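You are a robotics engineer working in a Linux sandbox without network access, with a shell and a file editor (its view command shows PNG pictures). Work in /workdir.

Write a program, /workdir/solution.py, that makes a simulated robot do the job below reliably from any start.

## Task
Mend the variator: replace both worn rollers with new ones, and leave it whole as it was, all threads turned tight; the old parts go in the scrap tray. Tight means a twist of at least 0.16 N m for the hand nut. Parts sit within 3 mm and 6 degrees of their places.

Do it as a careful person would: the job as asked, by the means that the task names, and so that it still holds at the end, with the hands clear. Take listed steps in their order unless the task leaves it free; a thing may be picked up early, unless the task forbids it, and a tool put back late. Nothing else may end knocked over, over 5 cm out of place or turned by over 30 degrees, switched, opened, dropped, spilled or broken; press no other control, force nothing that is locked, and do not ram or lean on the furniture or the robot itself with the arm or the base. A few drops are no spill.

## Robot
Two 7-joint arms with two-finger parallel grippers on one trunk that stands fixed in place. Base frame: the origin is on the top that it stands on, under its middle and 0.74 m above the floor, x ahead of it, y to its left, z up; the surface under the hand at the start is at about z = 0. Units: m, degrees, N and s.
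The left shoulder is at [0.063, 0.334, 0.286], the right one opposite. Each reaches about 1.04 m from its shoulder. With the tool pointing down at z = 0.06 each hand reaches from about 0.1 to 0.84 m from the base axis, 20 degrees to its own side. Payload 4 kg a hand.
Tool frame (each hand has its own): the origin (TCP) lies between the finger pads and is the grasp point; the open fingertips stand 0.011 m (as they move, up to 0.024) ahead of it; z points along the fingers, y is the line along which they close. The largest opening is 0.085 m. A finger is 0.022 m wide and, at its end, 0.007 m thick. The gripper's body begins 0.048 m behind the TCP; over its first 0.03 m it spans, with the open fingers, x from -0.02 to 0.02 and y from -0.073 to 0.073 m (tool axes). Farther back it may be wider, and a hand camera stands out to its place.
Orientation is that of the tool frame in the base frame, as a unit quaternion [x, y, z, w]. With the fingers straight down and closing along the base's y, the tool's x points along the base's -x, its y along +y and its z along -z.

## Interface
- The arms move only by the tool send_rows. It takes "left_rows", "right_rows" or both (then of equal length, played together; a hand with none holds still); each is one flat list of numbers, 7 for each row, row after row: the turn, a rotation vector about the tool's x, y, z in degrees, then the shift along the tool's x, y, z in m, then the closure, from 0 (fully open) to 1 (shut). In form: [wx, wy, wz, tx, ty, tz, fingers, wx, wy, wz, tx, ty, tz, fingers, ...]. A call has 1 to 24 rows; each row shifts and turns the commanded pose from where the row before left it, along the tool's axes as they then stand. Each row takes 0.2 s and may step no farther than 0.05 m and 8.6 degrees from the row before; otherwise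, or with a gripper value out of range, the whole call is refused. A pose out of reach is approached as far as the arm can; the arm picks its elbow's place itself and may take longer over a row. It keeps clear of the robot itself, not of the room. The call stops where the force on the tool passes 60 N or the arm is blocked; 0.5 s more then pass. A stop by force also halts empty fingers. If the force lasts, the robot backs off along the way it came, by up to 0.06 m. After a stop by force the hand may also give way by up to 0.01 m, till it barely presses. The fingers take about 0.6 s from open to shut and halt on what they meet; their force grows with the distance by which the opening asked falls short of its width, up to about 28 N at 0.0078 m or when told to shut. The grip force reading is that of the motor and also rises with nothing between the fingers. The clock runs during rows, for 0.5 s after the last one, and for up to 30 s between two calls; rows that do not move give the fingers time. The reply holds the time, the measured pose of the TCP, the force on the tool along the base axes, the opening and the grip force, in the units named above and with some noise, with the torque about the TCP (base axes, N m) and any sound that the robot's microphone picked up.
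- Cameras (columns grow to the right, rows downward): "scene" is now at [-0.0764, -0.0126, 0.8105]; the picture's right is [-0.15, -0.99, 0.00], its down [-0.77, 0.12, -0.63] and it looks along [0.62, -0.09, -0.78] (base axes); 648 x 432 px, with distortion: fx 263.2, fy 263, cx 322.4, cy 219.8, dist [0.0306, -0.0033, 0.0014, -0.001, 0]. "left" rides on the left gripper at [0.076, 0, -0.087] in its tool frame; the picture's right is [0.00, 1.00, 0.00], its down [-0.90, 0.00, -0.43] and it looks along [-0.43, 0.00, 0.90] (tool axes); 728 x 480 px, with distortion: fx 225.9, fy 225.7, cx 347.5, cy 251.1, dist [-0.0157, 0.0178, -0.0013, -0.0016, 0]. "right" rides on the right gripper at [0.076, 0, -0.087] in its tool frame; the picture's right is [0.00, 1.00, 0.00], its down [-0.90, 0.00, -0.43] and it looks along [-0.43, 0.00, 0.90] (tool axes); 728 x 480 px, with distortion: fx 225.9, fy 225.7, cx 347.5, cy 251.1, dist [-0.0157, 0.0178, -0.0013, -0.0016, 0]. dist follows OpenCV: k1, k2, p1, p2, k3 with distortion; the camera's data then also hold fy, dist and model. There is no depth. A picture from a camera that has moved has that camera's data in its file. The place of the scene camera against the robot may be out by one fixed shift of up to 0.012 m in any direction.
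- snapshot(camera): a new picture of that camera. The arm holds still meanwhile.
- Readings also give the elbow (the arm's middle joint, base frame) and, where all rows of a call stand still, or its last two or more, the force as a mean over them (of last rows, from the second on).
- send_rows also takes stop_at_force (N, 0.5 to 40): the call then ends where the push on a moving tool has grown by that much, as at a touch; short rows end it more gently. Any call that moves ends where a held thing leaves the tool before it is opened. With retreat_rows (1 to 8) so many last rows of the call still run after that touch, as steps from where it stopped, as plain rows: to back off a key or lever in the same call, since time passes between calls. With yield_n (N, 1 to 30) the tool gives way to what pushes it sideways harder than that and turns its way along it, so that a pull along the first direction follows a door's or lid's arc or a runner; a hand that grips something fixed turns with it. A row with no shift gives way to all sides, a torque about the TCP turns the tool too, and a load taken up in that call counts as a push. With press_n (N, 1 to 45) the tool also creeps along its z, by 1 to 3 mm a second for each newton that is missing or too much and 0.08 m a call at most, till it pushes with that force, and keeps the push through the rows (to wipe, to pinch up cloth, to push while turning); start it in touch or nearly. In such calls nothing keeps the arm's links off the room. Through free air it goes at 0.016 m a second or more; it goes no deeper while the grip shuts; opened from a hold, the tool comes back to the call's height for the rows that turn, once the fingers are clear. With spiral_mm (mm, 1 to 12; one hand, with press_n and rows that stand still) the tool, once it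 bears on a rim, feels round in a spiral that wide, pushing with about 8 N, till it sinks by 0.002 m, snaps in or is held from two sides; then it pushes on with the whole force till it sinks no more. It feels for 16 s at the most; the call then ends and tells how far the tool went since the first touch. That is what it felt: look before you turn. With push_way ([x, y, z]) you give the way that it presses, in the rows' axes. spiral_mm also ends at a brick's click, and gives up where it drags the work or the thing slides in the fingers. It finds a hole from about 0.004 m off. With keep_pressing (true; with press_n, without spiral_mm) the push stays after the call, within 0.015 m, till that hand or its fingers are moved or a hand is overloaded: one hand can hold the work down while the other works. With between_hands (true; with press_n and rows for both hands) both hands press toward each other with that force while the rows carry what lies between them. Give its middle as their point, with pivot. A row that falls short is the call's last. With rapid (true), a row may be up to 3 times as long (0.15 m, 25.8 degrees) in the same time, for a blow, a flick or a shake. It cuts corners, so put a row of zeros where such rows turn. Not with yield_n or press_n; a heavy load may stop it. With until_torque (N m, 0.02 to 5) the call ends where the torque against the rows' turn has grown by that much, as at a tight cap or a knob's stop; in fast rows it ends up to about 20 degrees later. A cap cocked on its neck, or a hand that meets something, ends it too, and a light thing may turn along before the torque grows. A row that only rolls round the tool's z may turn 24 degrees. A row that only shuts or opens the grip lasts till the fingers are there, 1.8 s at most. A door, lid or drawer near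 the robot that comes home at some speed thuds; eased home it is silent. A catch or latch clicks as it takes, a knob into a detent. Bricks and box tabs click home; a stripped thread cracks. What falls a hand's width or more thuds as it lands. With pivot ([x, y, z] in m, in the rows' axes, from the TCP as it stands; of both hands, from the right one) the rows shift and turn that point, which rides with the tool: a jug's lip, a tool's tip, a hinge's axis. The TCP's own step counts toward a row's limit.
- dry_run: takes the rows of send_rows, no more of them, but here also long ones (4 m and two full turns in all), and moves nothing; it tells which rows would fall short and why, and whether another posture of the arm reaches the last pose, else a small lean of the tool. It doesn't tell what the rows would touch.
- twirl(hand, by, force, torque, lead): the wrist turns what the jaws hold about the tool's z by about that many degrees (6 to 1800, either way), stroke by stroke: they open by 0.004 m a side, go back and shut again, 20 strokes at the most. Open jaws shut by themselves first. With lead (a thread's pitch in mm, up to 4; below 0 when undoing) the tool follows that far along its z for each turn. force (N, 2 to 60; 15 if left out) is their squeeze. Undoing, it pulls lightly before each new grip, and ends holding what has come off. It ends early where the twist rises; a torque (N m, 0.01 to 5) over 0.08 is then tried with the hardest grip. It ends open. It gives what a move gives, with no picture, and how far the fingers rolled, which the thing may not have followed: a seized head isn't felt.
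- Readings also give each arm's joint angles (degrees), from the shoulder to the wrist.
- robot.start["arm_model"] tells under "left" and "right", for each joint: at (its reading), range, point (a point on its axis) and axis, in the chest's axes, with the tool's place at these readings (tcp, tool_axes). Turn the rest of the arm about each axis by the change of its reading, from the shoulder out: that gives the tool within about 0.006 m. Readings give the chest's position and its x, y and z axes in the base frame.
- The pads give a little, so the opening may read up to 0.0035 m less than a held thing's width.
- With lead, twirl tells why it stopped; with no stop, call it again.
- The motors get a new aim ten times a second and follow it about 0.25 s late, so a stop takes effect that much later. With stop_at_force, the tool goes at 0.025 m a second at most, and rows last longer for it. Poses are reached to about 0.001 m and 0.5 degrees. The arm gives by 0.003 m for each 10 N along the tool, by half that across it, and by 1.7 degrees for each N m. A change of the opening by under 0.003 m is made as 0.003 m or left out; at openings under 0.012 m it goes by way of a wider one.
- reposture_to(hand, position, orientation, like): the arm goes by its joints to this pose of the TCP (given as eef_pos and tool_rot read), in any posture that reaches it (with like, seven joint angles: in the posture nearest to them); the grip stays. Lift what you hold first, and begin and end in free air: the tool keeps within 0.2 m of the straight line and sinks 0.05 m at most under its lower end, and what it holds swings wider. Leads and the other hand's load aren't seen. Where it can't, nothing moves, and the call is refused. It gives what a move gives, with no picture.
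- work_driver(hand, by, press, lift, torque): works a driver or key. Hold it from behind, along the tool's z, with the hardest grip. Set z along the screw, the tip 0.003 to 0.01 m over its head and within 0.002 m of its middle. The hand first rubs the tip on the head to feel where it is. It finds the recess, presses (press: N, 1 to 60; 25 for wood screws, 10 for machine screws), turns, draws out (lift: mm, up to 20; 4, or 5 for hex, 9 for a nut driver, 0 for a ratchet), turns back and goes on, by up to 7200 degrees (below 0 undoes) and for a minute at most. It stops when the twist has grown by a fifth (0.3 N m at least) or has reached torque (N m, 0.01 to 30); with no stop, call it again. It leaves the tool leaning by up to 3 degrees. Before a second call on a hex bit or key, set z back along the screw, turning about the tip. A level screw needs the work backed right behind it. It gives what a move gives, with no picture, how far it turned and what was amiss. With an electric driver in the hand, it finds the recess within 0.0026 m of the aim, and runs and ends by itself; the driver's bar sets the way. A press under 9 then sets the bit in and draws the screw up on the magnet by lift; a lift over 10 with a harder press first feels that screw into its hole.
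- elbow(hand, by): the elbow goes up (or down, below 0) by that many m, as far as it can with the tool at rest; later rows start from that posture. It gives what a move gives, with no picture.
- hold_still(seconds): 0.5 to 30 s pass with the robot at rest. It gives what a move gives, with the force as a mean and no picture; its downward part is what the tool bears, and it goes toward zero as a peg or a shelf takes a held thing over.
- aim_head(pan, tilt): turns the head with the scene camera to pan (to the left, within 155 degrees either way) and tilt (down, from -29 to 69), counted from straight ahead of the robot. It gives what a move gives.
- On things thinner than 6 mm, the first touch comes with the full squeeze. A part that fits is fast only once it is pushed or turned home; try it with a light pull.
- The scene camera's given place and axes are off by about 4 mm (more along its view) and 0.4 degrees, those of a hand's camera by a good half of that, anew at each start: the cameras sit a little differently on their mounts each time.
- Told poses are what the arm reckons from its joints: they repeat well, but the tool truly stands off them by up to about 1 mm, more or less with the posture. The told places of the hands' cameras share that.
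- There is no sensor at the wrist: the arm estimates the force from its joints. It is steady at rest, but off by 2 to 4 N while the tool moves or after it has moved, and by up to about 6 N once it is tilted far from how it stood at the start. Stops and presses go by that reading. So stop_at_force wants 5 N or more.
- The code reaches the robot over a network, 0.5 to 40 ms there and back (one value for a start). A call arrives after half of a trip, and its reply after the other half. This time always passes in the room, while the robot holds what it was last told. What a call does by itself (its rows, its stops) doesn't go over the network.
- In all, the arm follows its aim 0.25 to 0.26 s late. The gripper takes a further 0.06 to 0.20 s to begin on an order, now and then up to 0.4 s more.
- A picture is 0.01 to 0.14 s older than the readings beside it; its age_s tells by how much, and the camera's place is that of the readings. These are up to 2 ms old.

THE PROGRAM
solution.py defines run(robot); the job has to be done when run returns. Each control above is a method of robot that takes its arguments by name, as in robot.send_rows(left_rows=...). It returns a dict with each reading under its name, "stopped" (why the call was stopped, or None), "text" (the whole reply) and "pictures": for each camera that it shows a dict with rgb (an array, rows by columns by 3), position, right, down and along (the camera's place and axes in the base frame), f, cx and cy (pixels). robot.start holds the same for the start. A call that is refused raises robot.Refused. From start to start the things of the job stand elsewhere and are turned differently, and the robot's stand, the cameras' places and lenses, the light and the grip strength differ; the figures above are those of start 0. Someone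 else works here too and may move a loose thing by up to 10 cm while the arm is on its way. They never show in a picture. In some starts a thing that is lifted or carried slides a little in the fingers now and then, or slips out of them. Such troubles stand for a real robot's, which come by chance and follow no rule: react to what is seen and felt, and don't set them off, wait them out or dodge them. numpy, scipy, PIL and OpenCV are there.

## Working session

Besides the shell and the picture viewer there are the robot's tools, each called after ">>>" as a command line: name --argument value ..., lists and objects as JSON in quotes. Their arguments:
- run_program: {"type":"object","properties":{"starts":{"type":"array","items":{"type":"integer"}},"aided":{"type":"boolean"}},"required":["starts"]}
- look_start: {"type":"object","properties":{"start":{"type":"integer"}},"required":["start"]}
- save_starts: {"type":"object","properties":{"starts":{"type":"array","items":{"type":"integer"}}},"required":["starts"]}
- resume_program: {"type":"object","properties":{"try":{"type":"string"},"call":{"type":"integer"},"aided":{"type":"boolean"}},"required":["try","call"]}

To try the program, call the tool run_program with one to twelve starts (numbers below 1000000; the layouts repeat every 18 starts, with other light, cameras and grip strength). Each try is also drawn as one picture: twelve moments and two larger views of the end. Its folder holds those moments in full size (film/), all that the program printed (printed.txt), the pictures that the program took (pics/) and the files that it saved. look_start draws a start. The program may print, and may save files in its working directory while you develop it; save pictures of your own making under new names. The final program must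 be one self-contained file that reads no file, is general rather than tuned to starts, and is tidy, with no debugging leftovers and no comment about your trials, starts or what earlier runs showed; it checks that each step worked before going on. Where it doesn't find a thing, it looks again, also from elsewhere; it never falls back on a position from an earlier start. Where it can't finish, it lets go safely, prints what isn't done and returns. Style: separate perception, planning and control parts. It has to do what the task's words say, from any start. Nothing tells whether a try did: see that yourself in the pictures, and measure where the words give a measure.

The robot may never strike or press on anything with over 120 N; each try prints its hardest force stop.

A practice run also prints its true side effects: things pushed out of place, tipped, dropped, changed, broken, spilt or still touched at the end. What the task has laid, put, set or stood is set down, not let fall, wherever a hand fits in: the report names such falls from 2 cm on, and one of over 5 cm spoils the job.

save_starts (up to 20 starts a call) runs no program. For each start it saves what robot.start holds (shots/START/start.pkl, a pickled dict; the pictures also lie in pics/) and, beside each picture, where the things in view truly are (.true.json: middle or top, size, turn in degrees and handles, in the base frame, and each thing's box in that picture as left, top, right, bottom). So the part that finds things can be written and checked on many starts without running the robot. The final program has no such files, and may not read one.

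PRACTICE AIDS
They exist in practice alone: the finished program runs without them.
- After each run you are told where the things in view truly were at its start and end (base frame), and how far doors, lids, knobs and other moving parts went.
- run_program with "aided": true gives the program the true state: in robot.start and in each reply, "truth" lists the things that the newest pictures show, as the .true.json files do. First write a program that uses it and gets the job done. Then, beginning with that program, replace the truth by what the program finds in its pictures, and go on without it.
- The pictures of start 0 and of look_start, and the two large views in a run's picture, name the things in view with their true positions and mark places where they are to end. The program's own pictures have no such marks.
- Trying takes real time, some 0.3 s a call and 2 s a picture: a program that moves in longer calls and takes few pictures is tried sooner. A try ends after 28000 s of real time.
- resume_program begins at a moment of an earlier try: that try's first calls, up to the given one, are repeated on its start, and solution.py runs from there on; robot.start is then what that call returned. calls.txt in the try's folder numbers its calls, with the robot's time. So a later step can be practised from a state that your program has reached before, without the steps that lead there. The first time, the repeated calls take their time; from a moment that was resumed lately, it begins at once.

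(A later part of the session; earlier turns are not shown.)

```bash
cd /workdir; cat src/c_find.py
```

```text
def fit_flat(view, part, base, middle, half):
    """The best pose of an upright part at the height `base` within a square, and how well it fits."""
    guess, score = spot_round(view, part, base, middle, half)
    if score < 0.25:
        return guess, 0.0
    return fit_pose([view], part, guess, [0.003, 0.003, 0.0003, 0.2, 0.2, 0.01], (7, 4, 2) if part.colour else (3, 2, 2))


def find_seated(view, part, middle, half):
    """The pose of a part that sits on the spindle, within a square, or None."""
    pose, quality = fit_flat(view, part, part.seat, middle, half)
    return pose if quality > 0.5 else None


def sits_at(view, part, seated):
    """Whether a view shows a part in this pose on the spindle."""
    if part is PLATE:
        return view.share('black', seated(revolve((0.033, 0.012), (0.045, 0.008)))) > 0.5 and plate_spin(view, seated) is not None
    pose, quality = fit_pose([view], part, seated, [0.0015, 0.0015, 0.0015, 1, 1, 0.01], (5, 3, 2))
    colour = view.share(part.colour, pose(revolve((0.8 * part.radius, part.rim))))
    log('is_on', part.name, pose, quality, colour)  # DEV
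    return quality > 0.5 and colour > 0.4 and apart(pose.p, seated.p) < 0.003 and abs(pose.p[2] - seated.p[2]) < 0.0035


def find_spindle(view, near):
    """The spindle's place, from its tip and shoulder, given that of a part that sits round it."""
    guess = upright(at(near, SPINDLE.seat))
    pose, quality = fit_pose([view], SPINDLE, guess, [0.001, 0.001, 0.0001, 0.01, 0.01, 0.01], (3, 2, 2))
    return (pose if quality > 0.4 else guess).p[:2]


def find_variator(views, middle, half):
    """The place of the whole variator, by its cover with the nut on top, or None."""
    best, place = 0.2, None
    for view in views:
        cover, score = spot_round(view, COVER, COVER.seat, middle, half)
        nut = view.share('red', upright(at(cover.p, NUT.seat))(revolve((0.004, 0.012), (0.013, 0.018))))
        if score > best and nut > 0.2:
            best, place = score, cover.p[:2]
    return place


def calibrate_camera(views, near):
    """Find how the hand camera sits on its mount, from views of the variator from several sides.

    Gives the correction of the mount and the variator's place, or None if the views disagree.
    """
    traces = []
    for view in views:
        guess, _ = spot_round(view, COVER, COVER.seat, near, 0.04)
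        pose, quality = fit_pose([view], COVER, guess, [0.004, 0.004, 0.005, 1, 1, 0.01], (9, 5, 3, 2))
        if quality > 0.5:
            traces.append((view, COVER, trace_outline(view, pose, COVER.outline, COVER.colour, 2)))
    if len(traces) < 3:
        return None
    views = [view for view, _, _ in traces]
    scale = np.r_[[0.003] * 3, np.radians([0.25] * 3), 0.05, 0.05]

    def seated(part, x):
        return upright(at(near + x[6:] * scale[6:], part.seat))

    def residuals(x):
        for view in views:
            view.place(x[:6] * scale[:6])
        return np.concatenate([misfit(view, seated(part, x), trace) for view, part, trace in traces] + [x])

    x = np.zeros(8)
    for window in (3, 2, 2):
        x = least_squares(residuals, x, loss='soft_l1', f_scale=0.4, max_nfev=12).x
        residuals(x)
        traces = [(view, part, trace_outline(view, seated(part, x), part.outline, part.colour, window))
                  for view in views for part in (COVER, NUT)]
    for view, part, trace in traces:
        if part is COVER and (np.abs(misfit(view, seated(part, x), trace)) < 1.0).sum() < 0.5 * trace[3]:
            return None
    return x[:6] * scale[:6], seated(COVER, x).p[:2]


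def colour_gain(view, centre):
    """Gains that give the board round the variator its usual colour."""
    uv = view.project(upright(at(centre, BOARD_Z))(revolve((0.12, 0), (0.14, 0), (0.16, 0), count=90)))
    colours = view.read(view.smooth, uv)[view.read(view.clear, uv) > 0.5] + 2
    colours = colours / colours[:, 1:2]
    woody = colours[(colours[:, 0] > 1.1) & (colours[:, 0] < 1.5) & (colours[:, 2] > 0.5) & (colours[:, 2] < 0.74)]
    return BOARD_COLOUR / np.median(woody, axis=0) if len(woody) > 20 else np.ones(3)


@dataclass
class Board:
    """The work board: its pose, the cells with small rails on it, and the side where the leaflet stands."""
    pose: Pose
    rails: np.ndarray
    leaflet: np.ndarray

    def beyond(self, points):
        return BOARD.beyond(self.pose.inverse()(points))

    def toward_leaflet(self, points):
        """How far points lie past the board's edge on the leaflet's side."""
        if not self.leaflet.any():
            return np.full(np.shape(points)[:-1], -1.0)
        return self.pose.inverse()(points) @ self.leaflet - BOARD.half @ np.abs(self.leaflet[:2])

    def level(self, point):
        return BOARD_Z if self.beyond(at(point, 0)) < 0 else 0.0


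def find_board(views, centre):
    """The board that the variator stands on, or None. The first view has to be one from above."""
    guess, score = spot_box(views, BOARD, 0.0, centre, 0.3)
    log('board score', score)  # DEV
    if score < 0.4:
        return None
    pose, _ = fit_pose(views, BOARD, guess, [0.01, 0.01, 0.0001, 0.01, 0.01, 2], (14, 10, 7, 4, 2))
    board, view = Board(pose, np.zeros((0, 3)), np.zeros(3)), views[0]
    cells = Grid(pose.p, 0.45, 0.002).points(BOARD_Z)
    uv, outside = view.project(cells), board.beyond(cells)
    grey = np.log(view.read(view.smooth, uv).sum(2) + 10)
    wood = cv2.erode(view.read(view.mask('board'), uv), np.ones((3, 3)))
    lines = cv2.morphologyEx(grey, cv2.MORPH_BLACKHAT, np.ones((5, 5), np.uint8))
    board.rails = cells[(lines > 0.13) & (cv2.dilate(wood, np.ones((5, 5))) > 0.5) & (outside < -0.01)]
    paper = np.zeros(outside.shape, bool)
    for view in views:
        uv = view.project(cells)
        green = view.read(view.smooth, uv)[..., 1]
        usual = np.median(green[(view.read(view.mask('board'), uv) > 0.5) & (outside < 0)])
        paper |= (view.read(view.mask('steel'), uv) > 0.5) & (green > usual)
    paper = pose.inverse()(cells[paper & (outside > 0) & (outside < 0.055)])
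    sides = [(k, sign) for k in (0, 1) for sign in (1, -1)]
    counts = [(sign * paper[:, k] > BOARD.half[k]).sum() for k, sign in sides]
    log('paper', counts)  # DEV
    if max(counts) > 100:
        k, sign = sides[int(np.argmax(counts))]
        board.leaflet[k] = sign
    return board


def find_tray(view, board, middle, half):
    """The pose of the scrap tray's underside within a square, or None."""
    guess, score = spot_box([view], TRAY, BOARD_Z, middle, half)
    if score < 0.55 or board.beyond(guess.p) > 0.1 or board.toward_leaflet(guess.p) > 0:
        return None
    guesses = [upright(at(guess.p, board.level(guess.p)), guess.spin + a) for a in (0, 90)]
    fits = [fit_pose([view], TRAY, guess, [0.008, 0.008, 0.0005, 0.2, 0.2, 8], (14, 8, 4, 3, 2)) for guess in guesses]
    pose, quality = max(fits, key=lambda fit: fit[1])
    log('tray score', score, quality)  # DEV
    return pose if quality > 0.45 else None


def fit_rolling(view, part, place, level):
    """The pose of a roller or the nut that rests on `level` near a place, and how well it fits."""
    toward = bearing(view.camera.p - place)
    guesses = [lying(at(place, level + part.radius) - part.middle * heading(way), way)
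               for way in toward + np.arange(-75, 90, 30)]
    slack = [0.004, 0.004, 0.0005, 1.5, 1.5, 15]
    if part in ROLLERS:
        guesses.append(upright(at(place, level + part.width / 2)))
    if part in ROLLERS and level > STAND_TOP + 0.001:
        guesses += [Pose(at(place, level + part.radius), turn('z', way) @ turn('y', 45)) for way in range(0, 360, 60)]
        slack = [0.004, 0.004, 0.004, 15, 15, 15]
    fits = [fit_pose([view], part, guess, slack, (6, 4, 3, 2)) for guess in guesses]
    if part is NEW_ROLLER:
        fits = [(pose, quality * brass_agrees(view, pose)) for pose, quality in fits]
    return max(fits, key=lambda fit: fit[1])


def brass_agrees(view, pose):
    """How well the picture shows a new roller's brass core where the pose puts it, and nowhere else."""
    toward = view.camera.p - pose.p
    toward /= np.linalg.norm(toward)
    facing = toward @ pose.axis
    side = revolve((0.0114, -0.005), (0.0114, 0.0), (0.0114, 0.005), count=24)
    side = side[(side * [1, 1, 0]) @ pose.R.T @ toward > 0.0114 * 0.6 * math.sqrt(1 - facing ** 2)]
    green = view.share('green', pose(side)) if abs(facing) < 0.9 else 1.0
    core = revolve((0.002, math.copysign(0.009, facing)), (0.005, math.copysign(0.009, facing)), count=12)
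    brass = 1 - view.share('green', pose(core)) if abs(facing) > 0.35 else 1.0
    return 0.3 + 0.7 * green * brass


def fit_blobs(view, part, ground, middle, half):
    """For each patch of a part's colour within a square: the best pose of such a part on the ground, and its merit."""
    def borne(point, level):
        inner, outer = ground(point + revolve((0.002, 0), (0.007, 0), count=12)).reshape(2, -1).max(1)
        return max(inner, outer) == level and (inner == level or level > BOARD_Z + 0.001)

    camera, around, found = view.camera.p, revolve((0.008, 0), count=8), []
    for place, _ in view.blobs(part.colour, BOARD_Z + part.radius, 7e-5):
        sight = (place - camera) / (place[2] - camera[2])
        levels = np.unique(ground(place + np.outer(np.arange(-0.01, 0.16, 0.002), sight)[:, None] + around))
        fits = []
        for level in levels[levels < min(0.15, camera[2] - 0.06)]:
            rest = camera + (level + part.radius - camera[2]) * sight
            if (ground(rest + around) == level).any() and np.abs(rest[:2] - middle[:2]).max() < half:
                pose, merit = fit_rolling(view, part, rest, float(level))
                fits += [(pose, merit)] if borne(pose((0, 0, part.middle)), level) else []
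        found += sorted(fits, key=lambda fit: fit[1])[-1:]
    return found


def fit_tilted(view, part, ground, middle, half):
    """Poses, with their merits, of a round part that leans on something or lies on top of it."""
    levels = [level for level in (0.005, 0.015, 0.03, 0.05, 0.075, 0.1, 0.126, 0.14, 0.155) if level < view.camera.p[2] - 0.08]
    spotted = sorted((spot_round(view, part, level, middle, half) for level in levels), key=lambda spot: -spot[1])
    windows = (16, 11, 7, 4, 3, 2) if part.radius > 0.03 else (7, 5, 4, 3, 2)
    fits = [fit_pose([view], part, guess, [0.008, 0.008, 0.01, 8, 8, 0.01], windows) for guess, score in spotted[:4] if score > 0.1]
    return [(pose, quality - 0.1) for pose, quality in fits
            if abs((pose(part.outline)[:, 2] - ground(pose(part.outline))).min()) < 0.03 and shows_face(view, part, pose)]


def shows_face(view, part, pose):
    """Whether a round part's face has its colour; the open pulley has a like rim, but shows its rollers."""
    face = pose(revolve((0.65 * part.radius, part.rim), (0.85 * part.radius, part.rim)))
    return view.share(part.colour, face) > 0.65 and view.share('green', face) < 0.05


def find_loose(view, part, ground, middle, half):
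    """Poses of the parts of a kind that lie about within a square. `ground` gives the height under points."""
    if part in ROLLERS:
        least = 0.25 if part is NEW_ROLLER else 0.5     # nothing else is green, but much is brown
        fits = fit_blobs(view, part, ground, middle, half)
        log('blobs', part.name, fits)  # DEV
        return [pose for pose, merit in fits if merit > least]
    fits = []
    for level in (BOARD_Z, 0.0):
        pose, quality = fit_flat(view, part, level, middle, half)
        if abs(ground(pose.p) - level) < 0.001:
            if quality > 0.75:
                return [pose]
            fits.append((pose, quality))
    fits += fit_tilted(view, part, ground, middle, half)
    if part is NUT:
        fits += fit_blobs(view, part, ground, middle, half)
    log('loose', part.name, fits)  # DEV
    return [pose for pose, merit in sorted(fits, key=lambda fit: fit[1])[-1:] if merit > 0.5]


def pulley_spin(view, centre):
    """The bearing of one of the open pulley's channels, by the tops of their walls."""
    spins = np.arange(-30, 30, 0.25)
    along, across = np.meshgrid(np.linspace(0.034, 0.062, 12), [-0.002, 0, 0.002])
    walls = np.array([np.stack([along, across + side * WALL_SIDE, np.full_like(along, WALL_Z)], -1) @ turn('z', 60 * k).T
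                      for k in range(CHANNELS) for side in (1, -1)])
    uv = view.project(np.array([upright(at(centre, 0), spin)(walls) for spin in spins]))
    grey = (view.read(view.smooth, uv).sum(-1) * view.read(view.clear, uv).min(-2, keepdims=True)).mean(-1)
    ridge = np.sqrt(np.abs(grey[..., 1] - grey[..., 0])) + np.sqrt(np.abs(grey[..., 1] - grey[..., 2]))
    score = ridge.mean(1)
    return float(spins[np.argmax(sum(np.roll(score, k) for k in range(-3, 4)))])


def channel_pose(centre, angle):
    """The pose of a roller in the channel of this bearing."""
    return lying(at(centre, ROLLER_Z) + ROLLER_CIRCLE * heading(angle), angle + 90)


def channel_content(view, centre, angle):
    """The kind of roller that lies properly in a channel, between its walls, or None."""
    roller = upright(channel_pose(centre, angle).p, angle)
    back = roller([(x, y, 0.007) for x in np.linspace(-0.006, 0.006, 5) for y in np.linspace(-0.006, 0.006, 5)])
    walls = [roller([(x, y, 0.001) for x in np.linspace(-0.006, 0.006, 5)]) for y in (-0.0125, 0.0125)]
    for part in ROLLERS:
        if view.share(part.colour, back) > 0.6 and max(view.share(part.colour, wall) for wall in walls) < 0.5:
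            return part
    return None


def plate_spin(view, pose):
    """The bearing of one of the ramp plate's three pairs of white shoes, or None."""
    spins = np.arange(-60, 60, 0.25)
    along, across = np.meshgrid(SHOE_CIRCLE + np.linspace(-0.003, 0.003, 4), [-0.0095, -0.005, 0.005, 0.0095])
    pair = np.stack([along, across, np.full_like(along, SHOE_Z)], -1)
    level = Pose(pose.p, pose.R @ turn('z', -pose.spin))
    uv = view.project(level(np.array([[pair @ turn('z', spin + 120 * k).T for k in range(3)] for spin in spins])))
    grey = np.log(view.read(view.smooth, uv)[..., 1].mean(-1) + 10)
    seen = view.read(view.clear, uv).min((-1, -2))
    score = ((np.minimum(grey[..., 1], grey[..., 2]) - (grey[..., 0] + grey[..., 3]) / 2) * seen).clip(0).sum(1)
    best = int(np.argmax(score))
    if score[best] < 0.35:
        return None
    near = np.arange(best - 10, best + 11)
    weights = (score[near % len(spins)] - 0.5 * score[best]).clip(0)
    return float(spins[0] + 0.25 * (near @ weights) / weights.sum())


def fit_held(view, part, guess):
    """The pose of a part between the fingers, where it may have slid or tipped, or None."""
    tipping = 0.01 if part in ROLLERS else 5.0 if part.radius > 0.03 else 2.0
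    slack = [0.003, 0.0015, 0.003, 0.4, tipping, 0.01]
    best, merit = None, 0.45
    for slide in ([0, 0, 0], [0, 0, 0.004], [0.004, 0, 0], [-0.004, 0, 0], [0, 0, 0.008]):
        start = Pose(guess.p + view.tool.R @ slide, guess.R)
        pose, quality = fit_pose([view], part, start, slack, (8, 4, 3, 2), view.tool.R)
        if quality > merit:
            best, merit = pose, quality + 0.05
        if merit > 0.85:
            break
    spin = plate_spin(view, best) if part is PLATE and best is not None else None
    return best if spin is None else Pose(best.p, best.R @ turn('z', wrap(spin - 30 - best.spin, 120)))


def scrap_in_tray(view, tray):
    """Rough poses of the worn rollers in the tray; two that touch make one patch of double size."""
    found = []
    for place, area in view.blobs('brown', tray.p[2] + TRAY_FLOOR + WORN_ROLLER.radius, 1.2e-4):
        if TRAY.beyond(tray.inverse()(place)) < -0.006:
            log('scrap area', area * 1e6)  # DEV
            found += [lying(place + shift * heading(tray.spin), tray.spin) for shift in ((0,) if area < 5.8e-4 else (-0.01, 0.01))]
    return found
```

```bash
cd /workdir; cat src/d_plan.py
```

```text
# ======================================================================================
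# Planning
# ======================================================================================

HOVER = 0.045               # a grip is looked at from this much above
ROLLER_OPENING = 0.032
RELAY = 100                 # cost of a grip after which the part has to be set down and taken anew
LEANS = (0, 7, -7, 14, -14, 27, -27, 38, -38)
TIPPING_LEAN = -27          # taken so, a part can be tipped over by leaning the other way
FINGER_HALF = 0.011
EASY, PASSING, STRAINED = (20, 150), (20, 175), (9, 168)    # the wrist's least bend and most roll


class Bench:
    """What is known of where things are."""

    def __init__(self, board, centre):
        self.board, self.centre = board, centre
        self.stack = [PULLEY, PLATE, COVER, WASHER, NUT]    # what sits on the spindle, bottom first
        self.nut_base = NUT.seat                            # how high the nut is on its thread
        self.pulley = centre                                # the pulley's middle; it has some play
        self.posts = None                                   # bearing of one of its guide posts
        self.channels = []                                  # (bearing, kind of roller or None)
        self.loose = []                                     # (part, pose) of what lies about
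        self.tray = None
        self.misses = []                                    # tool poses at which a grip has failed
        self.grid = Grid(board.pose.p, BOARD.half.max() + 0.2, 0.002)
        cells = self.grid.points(0)
        out = board.toward_leaflet(cells)
        self.far = (out > 0.005) | (board.beyond(cells) > 0.15)
        lip_and_leaflet = np.where(out > -0.022, np.clip(3 * out, 0.022, 0.28), 0.0)
        self.bare = np.maximum(np.where(board.beyond(cells) < 0, BOARD_Z, 0.0), lip_and_leaflet).astype(np.float32)

    def seated(self, part):
        """The pose that a part has on the spindle."""
        return upright(at(self.centre, self.nut_base if part is NUT else part.seat))

    def rollers_in_place(self):
        return [(part, channel_pose(self.pulley, angle)) for angle, part in self.channels if part is not None]

    def known(self, part):
        """Poses of the loose parts of a kind, but for those that are scrapped."""
        return [pose for other, pose in self.loose if other is part and not (part is WORN_ROLLER and self.in_tray(pose.p))]

    def forget(self, part, near):
        self.loose = [(other, pose) for other, pose in self.loose
                      if other is not part or (part in ROLLERS and apart(pose.p, near) > 0.017)]

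    def note(self, part, pose):
        self.forget(part, pose.p)
        self.loose.append((part, pose))

    def in_tray(self, point):
        return self.tray is not None and TRAY.beyond(self.tray.inverse()(point)) < 0

    def scrap(self):
        return [pose for part, pose in self.loose if part is WORN_ROLLER and self.in_tray(pose.p)]

    def move_tray(self, tray, scrap, hidden):
        """Note the tray's pose and the scrap in it. Where some of that may be hidden, the known scrap goes along."""
        if hidden and len(scrap) < len(self.scrap()):
            scrap = [Pose(pose.p + tray.p - self.tray.p, pose.R) for pose in self.scrap()]
        self.loose = [(part, pose) for part, pose in self.loose if not self.in_tray(pose.p)]
        self.loose += [(WORN_ROLLER, pose) for pose in scrap]
        self.tray = tray

    def on_variator(self, point):
        return apart(point, self.centre) < COVER.radius

    def ground(self, part):
        """A height map of what a loose part can lie on; out of sight where it is not to be sought."""
        ground = self.relief(part, 0.0)
        ground.heights[self.far] = 1.0
        if part in ROLLERS and PLATE in self.stack:
            ground.add_disc(self.centre, COVER.radius, 1.0)
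        if part is WORN_ROLLER and self.tray is not None:
            ground.add_box(self.tray, TRAY.half, 1.0)
        return ground

    def relief(self, without=None, margin=0.003):
        """A height map, widened by a margin, of everything but the loose things of this kind or with this pose."""
        relief = Relief(self.grid, self.bare.copy(), margin)
        relief.add_box(upright(at(self.centre, 0), self.board.pose.spin), [STAND_HALF] * 2, STAND_TOP)
        relief.add_disc(self.centre, 0.009, SPINDLE_TOP)
        for part in self.stack:
            if part is PULLEY:
                self.add_pulley(relief)
            else:
                relief.add_part(part, self.seated(part))
        if self.tray is not None:
            relief.add_box(self.tray, TRAY.half, self.tray.p[2] + TRAY_FLOOR)
            relief.add_box(self.tray, TRAY.half, self.tray.p[2] + TRAY.height, wall=0.003)
        for part, pose in self.loose:
            if pose is not without and part is not without:
                relief.add_part(part, pose)
        return relief

    def add_pulley(self, relief):
        relief.add_disc(self.pulley, COVER.radius, ROLLER_Z - NEW_ROLLER.radius if self.channels else WALL_Z)
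        relief.add_disc(self.pulley, COVER.radius, PULLEY.seat + PULLEY.rim, wall=0.005)
        relief.add_disc(self.pulley, 0.026, WALL_Z)
        relief.add_disc(self.pulley, 0.013, PULLEY.seat + PULLEY.height)
        for angle, _ in self.channels:
            relief.add_box(upright(at(self.pulley, 0) + 0.046 * heading(angle), angle), [0.022, WALL_SIDE + 0.001], WALL_Z)
        for angle in () if self.posts is None else self.posts + np.arange(0, 360, 120):
            relief.add_box(upright(at(self.pulley, 0) + POST_CIRCLE * heading(angle), angle), [0.007, 0.002], POST_Z)
        for part, pose in self.rollers_in_place():
            relief.add_box(upright(pose.p, bearing(pose.axis)), [part.width / 2, 0.009], ROLLER_Z + part.radius)


class Relief:
    """A height map."""

    def __init__(self, grid, heights, margin):
        self.grid, self.heights, self.margin = grid, heights, margin

    def add(self, z, outline, wall):
        """Raise the map to z inside an outline, or only along it if the thickness of a wall is given."""
        layer = np.zeros_like(self.heights)
        cv2.fillPoly(layer, [outline(self.margin)] + ([outline(-wall - self.margin)] if wall else []), float(z))
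        np.maximum(self.heights, layer, out=self.heights)

    def add_disc(self, middle, radius, z, wall=None):
        def outline(grow):
            return self.grid.index(at(middle, 0) + revolve((radius + grow, 0), count=40))

        self.add(z, outline, wall)

    def add_box(self, pose, half, z, wall=None):
        def outline(grow):
            x, y = np.array(half) + grow
            return self.grid.index(pose([(x, y, 0), (-x, y, 0), (-x, -y, 0), (x, -y, 0)]))

        self.add(z, outline, wall)

    def add_part(self, part, pose):
        top = pose(part.outline)[:, 2].max()
        if part in ROLLERS:
            self.add_disc(pose.p, 0.0135, top)
        else:
            self.add_disc(pose((0, 0, part.middle)), part.radius, top + (0.012 if part is PLATE else 0.0))
            self.add_disc(pose.p, part.width / 2, pose.p[2] + part.height)

    def under(self, points):
        index = self.grid.index(points).clip(0, self.grid.count - 1)
        return self.heights[index[..., 1], index[..., 0]]

    def clearance(self, points):
        return float((points[:, 2] - self.under(points)).min())


@functools.lru_cache(32)
def hand_points(gap):
    """Points all over the hand and the wrist, in the tool frame."""
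    points = []
    for block, spacing in [(b, 0.006) for b in hand_blocks(gap)] + [(b, 0.013) for b in ARM_BLOCKS]:
        near, far = np.array(block)
        for share in np.linspace(0, 1, 2 + int(abs(near[4] - far[4]) / spacing)):
            x0, x1, y0, y1, z = near + share * (far - near)
            x, y = np.meshgrid(np.linspace(x0, x1, 2 + int(abs(x1 - x0) / spacing)),
                               np.linspace(y0, y1, 2 + int(abs(y1 - y0) / spacing)))
            keep = np.ones(x.shape, bool)
            keep[1:-1, 1:-1] = share == 0
            points.append(np.c_[x[keep], y[keep], np.full(keep.sum(), z)])
    return np.vstack(points)


def body_points(part):
    """Points on the underside and rim of a part, in its own frame."""
    if part in ROLLERS:
        return part.outline
    return np.vstack([part.outline] + [revolve((r, 0), count=60) for r in np.arange(part.radius, 0, -0.008)])


class Reach:
    """Which tool poses the arm takes with its elbow up and its joints well within their range."""

    def __init__(self, model, chest):
        joints = np.array(model['point']) + chest
        self.shoulder = at(joints[0], joints[1][2])
        self.upper = np.linalg.norm(joints[3] - joints[1])
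        self.fore = np.linalg.norm(joints[5] - joints[3])
        self.hand = np.linalg.norm(np.array(model['tcp']) + chest - joints[5])

    def middle_yaw(self, point):
        """The yaw at which the last joint is in the middle of its range."""
        return bearing(point - self.shoulder) - 180

    def tool(self, p, yaw, lean=0.0):
        middle = self.middle_yaw(p)
        return Tool(p, middle + wrap(yaw - middle), lean)

    def allows(self, tool, limits=EASY):
        (least_bend, most_roll), axes = limits, tool.pose.R
        wrist = tool.p - self.hand * axes[:, 2] - self.shoulder
        span = np.linalg.norm(wrist)
        if not 0.265 < span < self.upper + self.fore - 0.018:
            return False
        slope = math.asin(wrist[2] / span) - math.acos((self.fore ** 2 + span ** 2 - self.upper ** 2) / (2 * self.fore * span))
        forearm = math.cos(slope) * heading(bearing(wrist)) + math.sin(slope) * UP
        if not least_bend < math.degrees(math.acos(np.clip(forearm @ axes[:, 2], -1, 1))) < 108:
            return False
        hinge = np.cross(forearm, axes[:, 2])
        hinge /= np.linalg.norm(hinge)
        roll = math.degrees(math.acos(np.clip(-hinge @ axes[:, 1], -1, 1)))
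        return hinge @ heading(bearing(wrist) + 90) > 0.35 and roll < most_roll

    def gate(self, tool):
        """An upright pose close by that is easy to reach."""
        wrist = tool.p - self.hand * tool.pose.axis - self.shoulder
        span = np.clip(math.hypot(*wrist[:2]), 0.33, 0.60)
        return Tool(at(self.shoulder + span * heading(bearing(tool.p - self.shoulder)), tool.p[2]), tool.yaw)


def plan_route(reach, relief, body, start, goal):
    """Way points from start to goal: up, across clear of everything, and down."""
    for stops in ([start, goal], [start, reach.gate(start), reach.gate(goal), goal]):
        samples = [a.toward(b, share) for a, b in zip(stops, stops[1:])
                   for share in np.linspace(0, 1, 3 + int(apart(a.p, b.p) / 0.012 + abs(a.yaw - b.yaw) / 12))]
        cruise = max(tool.p[2] + 0.012 - relief.clearance(tool.pose(body)) for tool in samples)
        if all(reach.allows(tool.at_height(max(tool.p[2], cruise)), PASSING) for tool in samples[1:-1]):
            break
    return [tool.at_height(max(tool.p[2], cruise)) for tool in stops] + [goal]


@dataclass
class Grip:
    tool: Tool
    opening: float
    cost: float


def usable(reach, relief, body, tool, least, limits=EASY):
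    return (reach.allows(tool, limits) and reach.allows(tool.raised(HOVER), limits)
            and relief.clearance(tool.pose(body)) >= least)


def flat_grips(part, pose, yaw):
    """Ways to take a round part that lies about flat: (cost, yaw, lean, width, place of the fingertips)."""
    axis = pose.axis if pose.tilt > 5 else UP
    ways = [(0 if pose.tilt <= 5 and not lean else RELAY + abs(lean), yaw + change, lean)
            for change in range(-180, 180, 15) for lean in LEANS]
    if pose.tilt > 5:
        ways += [(0, bearing(axis), pose.tilt), (0, bearing(axis) + 180, -pose.tilt)]
    for (cost, way, lean), shift in itertools.product(ways, (0, 0.007, -0.007)):
        sideways, _, ahead = tool_axes(way, lean).T
        slant = FINGER_HALF * np.linalg.norm(np.cross(axis, ahead)) - shift * (axis @ sideways)
        height = max(part.grip - tip_reach(part.width), 0.001) + slant
        if height < part.height - 0.0025:
            yield cost + 30 * (shift != 0), way, lean, part.width, pose.p + height * axis + shift * sideways


def rolling_grips(part, pose, yaw):
    """Likewise for a roller, or for the nut on its side.

    A roller that lies is best taken by its faces. What has to be tipped over is taken by its
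    sides, with the hand leaning. In a tight place a roller is taken askew, by its top only, or
    with the fingers' edges.
    """
    across = NUT.width if part is NUT else 2 * part.radius
    stands, first = pose.tilt < 45, bearing(pose.axis) if pose.tilt > 10 else yaw
    to_tip = part is NUT or (part is NEW_ROLLER and pose.tilt < 15)
    for way, lean in itertools.product(first + np.arange(0, 360, 15), LEANS):
        sideways, closing, ahead = tool_axes(way, lean).T
        facing = min(1.0, abs(pose.axis @ closing))
        width = part.width * facing + across * math.sqrt(1 - facing ** 2)
        if facing < 0.15:
            cost = RELAY * (1 + (lean != TIPPING_LEAN)) if to_tip else RELAY + abs(lean)
            width, depths = across, (0.003, -0.005) if stands else (0.005,)
        elif part is NUT:
            continue
        elif facing > 0.98:
            cost, width, depths = abs(lean), part.width, (0.002, -0.003)
        else:
            cost, depths = 3 * RELAY + abs(lean), (0.004,)
        shifts = (0, 0.006, -0.006) + (() if stands or cost >= 3 * RELAY else (0.012, -0.012))
        for depth, shift in itertools.product(depths, shifts):
            extra = 40 * (depth < 0) + 30 * (shift != 0) + RELAY * (abs(shift) > 0.01)
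            yield cost + extra, way, lean, width, pose((0, 0, part.middle)) + depth * ahead + shift * sideways


def plan_grip(bench, reach, part, pose, yaw):
    """The best grip on a loose part, with about this yaw if it can be and unlike those that failed; or None."""
    rolls = part in ROLLERS or (part is NUT and pose.tilt > 45)
    ways = []
    for cost, way, lean, width, tips in (rolling_grips if rolls else flat_grips)(part, pose, yaw):
        tool = reach.tool(tips - tip_reach(width) * tool_axes(way, lean)[:, 2], way, lean)
        failed = sum(apart(tool.p, miss.p) < 0.015 and abs(wrap(tool.yaw - miss.yaw, 180)) < 25 for miss in bench.misses)
        ways.append((cost + 1.5 * RELAY * failed + abs(tool.yaw - yaw) / 20, tool, width))
    ways.sort(key=lambda way: way[0])
    for margin, play, limits in ((0.003, 0.014, EASY), (0.001, 0.008, EASY), (0.001, 0.008, STRAINED)):
        relief = bench.relief(pose, margin)
        for cost, tool, width in ways:
            if usable(reach, relief, hand_points(round(width + play, 3)), tool, 0.0005 if rolls else -0.002, limits):
                return Grip(tool, width + play, cost)
    return None


def by_faces(in_hand):
    return abs(in_hand.axis[1]) > 0.9


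def tipped(in_hand):
    """By how many degrees the tool has to lean for a held part's axis to be vertical."""
    return wrap(math.degrees(math.atan2(in_hand.axis[0], -in_hand.axis[2])), 180)


def held_well(part, in_hand):
    """Whether a part can go into the variator as it is held."""
    if part in ROLLERS:
        return by_faces(in_hand) and abs(in_hand.p[0]) < 0.009
    return abs(tipped(in_hand)) < {NUT: 4, WASHER: 12}.get(part, 30)


def resting_lean(part, in_hand, lean):
    """The lean that lays a held roller on its side, or another part flat; the present one if there is none."""
    if by_faces(in_hand):
        return 0.0
    wanted = wrap(tipped(in_hand) + 90 * (part in ROLLERS), 180)
    return min(wanted, 50.0) if -42 < wanted < 72 else lean


def free_places(bench, relief, radius, cost, overhang=0.0):
    """Places on the board, cheapest first, with nothing but bare board within a radius."""
    taken = relief.heights > BOARD_Z + 1e-4
    rails = bench.grid.index(bench.board.rails)
    taken[rails[:, 1], rails[:, 0]] = True
    room = cv2.distanceTransform((~taken).astype(np.uint8), cv2.DIST_L2, 5) * bench.grid.cell
    places = bench.grid.points(BOARD_Z)[::3, ::3][room[::3, ::3] > radius]
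    places = places[bench.board.beyond(places) < overhang - radius]
    return places[np.argsort(cost(places))]


def plan_parking(bench, reach, part, in_hand, yaw):
    """Where to set a round part down, so that those still to come find room too; or None."""
    def cost(places):
        from_variator = np.linalg.norm(places[:, :2] - bench.centre, axis=1)
        return np.abs(from_variator - 0.175) + 0.35 * np.linalg.norm(places[:, :2] - reach.shoulder[:2], axis=1)

    def berth(other):
        return other.radius + (room / 4 if other in (COVER, PLATE) else room)

    @functools.cache
    def tool_at(other, place):
        tools = (reach.tool(at(place, BOARD_Z + other.grip), yaw + change) for change in (0, -45, 45, -90, 90))
        return next((tool for tool in tools if usable(reach, relief, bodies[other], tool.raised(0.003), 0)), None)

    def arrange(options):
        (first, places), *rest = options
        for place in places:
            left = [(other, p[np.linalg.norm(p - place, axis=1) > berth(first) + berth(other)]) for other, p in rest]
            if all(len(p) for _, p in left) and tool_at(first, tuple(place)) is not None:
                others = arrange(left) if left else {}
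                if others is not None:
                    return {first: tool_at(first, tuple(place)), **others}
        return None

    to_come = [other for other in (COVER, PLATE, NUT, WASHER) if other is part or other in bench.stack]
    bodies = {other: hand_points(other.width + 0.014) for other in to_come}
    for room, overhang, parts in ((0.024, 0, to_come), (0.016, 0.3, to_come), (0.008, 0.4, to_come), (0.004, 0.5, [part])):
        relief = bench.relief()
        for other, pose in bench.loose:
            if other in ROLLERS:
                relief.add_disc(pose.p, 0.015 + room, pose.p[2] + other.radius)
        tool_at.cache_clear()
        options = [(other, free_places(bench, relief, berth(other), cost, overhang * other.radius)) for other in parts]
        plan = arrange([(other, places[[any(reach.allows(reach.tool(at(p, BOARD_Z + other.grip), yaw + a)) for a in (0, -90))
                                        for p in places]]) for other, places in options])
        if plan is not None:
            return resting_tool(reach, part, in_hand, at(plan[part].p, BOARD_Z), plan[part].yaw, tipped(in_hand))
    return None


def resting_tool(reach, part, in_hand, place, yaw, lean):
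    """The tool pose at which a held part just rests on a place."""
    tool = reach.tool(place, yaw, lean)
    held = tool.pose * in_hand
    lowest = held(body_points(part))[:, 2].min()
    return Tool(place + place - at(held((0, 0, part.middle)), lowest), tool.yaw, lean)


def plan_relay(bench, reach, part, in_hand, now):
    """Where and how to set a part down so that it can be taken better; or None."""
    relief, body = bench.relief(), hand_points(part.width + 0.018)
    lean = resting_lean(part, in_hand, now.lean)
    for room in (0.03, 0.014):
        places = free_places(bench, relief, part.radius + room, lambda p: np.linalg.norm(p[:, :2] - now.p[:2], axis=1))
        for place in places[:2400:13]:
            if apart(place, bench.centre) < 0.14:
                continue
            for change in sorted(range(-180, 180, 30), key=abs):
                tool = resting_tool(reach, part, in_hand, place, now.yaw + change, lean)
                if usable(reach, relief, body, tool.raised(0.003), 0):
                    rest = come_to_rest(part, tool.pose * in_hand, BOARD_Z)
                    after = reach.tool(rest.p + 0.024 * UP, bearing(rest.axis) + 90 if rest.tilt > 45 else now.yaw)
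                    if any(usable(reach, relief, body, reach.tool(after.p, after.yaw + a), 0) for a in (0, 180)):
                        return tool
    return None


def come_to_rest(part, pose, level):
    """The pose that a part settles in when it is let go on a level."""
    middle = pose((0, 0, part.middle))
    if pose.tilt > 45:
        return lying(at(middle, level + part.radius) - part.middle * heading(bearing(pose.axis)), bearing(pose.axis))
    return upright(at(middle, level + (part.width / 2 if part in ROLLERS else 0.0)), pose.spin)


def plan_scrapping(bench, reach, part, in_hand):
    """Where to set a roller down in the tray, or None."""
    relief, body = bench.relief(margin=0.005), hand_points(ROLLER_OPENING)
    floor = bench.tray.p[2] + TRAY_FLOOR
    spots = [bench.tray((x, y, 0)) for x in (-0.024, -0.012, 0, 0.012, 0.024) for y in (-0.018, 0, 0.018)]
    spots.sort(key=lambda spot: apart(spot, bench.tray.p) if bench.scrap() else -apart(spot, reach.shoulder))
    outward = reach.middle_yaw(bench.tray.p)
    yaws = sorted((bench.tray.spin + a for a in range(0, 360, 15)), key=lambda a: abs(wrap(a - outward)) + 2 * abs(wrap(a - bench.tray.spin, 90)))
    for above in (0.001, 0.008, 0.016):
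        for lean in (0, 15, 25, 35, 45):
            for yaw, spot in itertools.product(yaws[:5], spots):
                tool = resting_tool(reach, part, in_hand, at(spot, floor), yaw, lean)
                load = np.vstack([body, in_hand(part.outline)])
                if usable(reach, relief, load, tool.raised(above), 0):
                    return tool.raised(above - 0.001)
    return None


def plan_view(reach, point, height, yaw):
    """A tool pose that puts the camera straight over a point, or else has it look there at a slant."""
    for lean, change in itertools.product((0, 15, 30), sorted(range(-180, 180, 20), key=abs)):
        sight = tool_axes(yaw + change, lean) @ [CAMERA_AHEAD, 0, height - CAMERA_ABOVE]
        tool = reach.tool(at(point, 0) - sight, yaw + change, lean)
        if reach.allows(tool):
            return tool
    return reach.gate(reach.tool(at(point, height - CAMERA_ABOVE), reach.middle_yaw(at(point, 0))))
```

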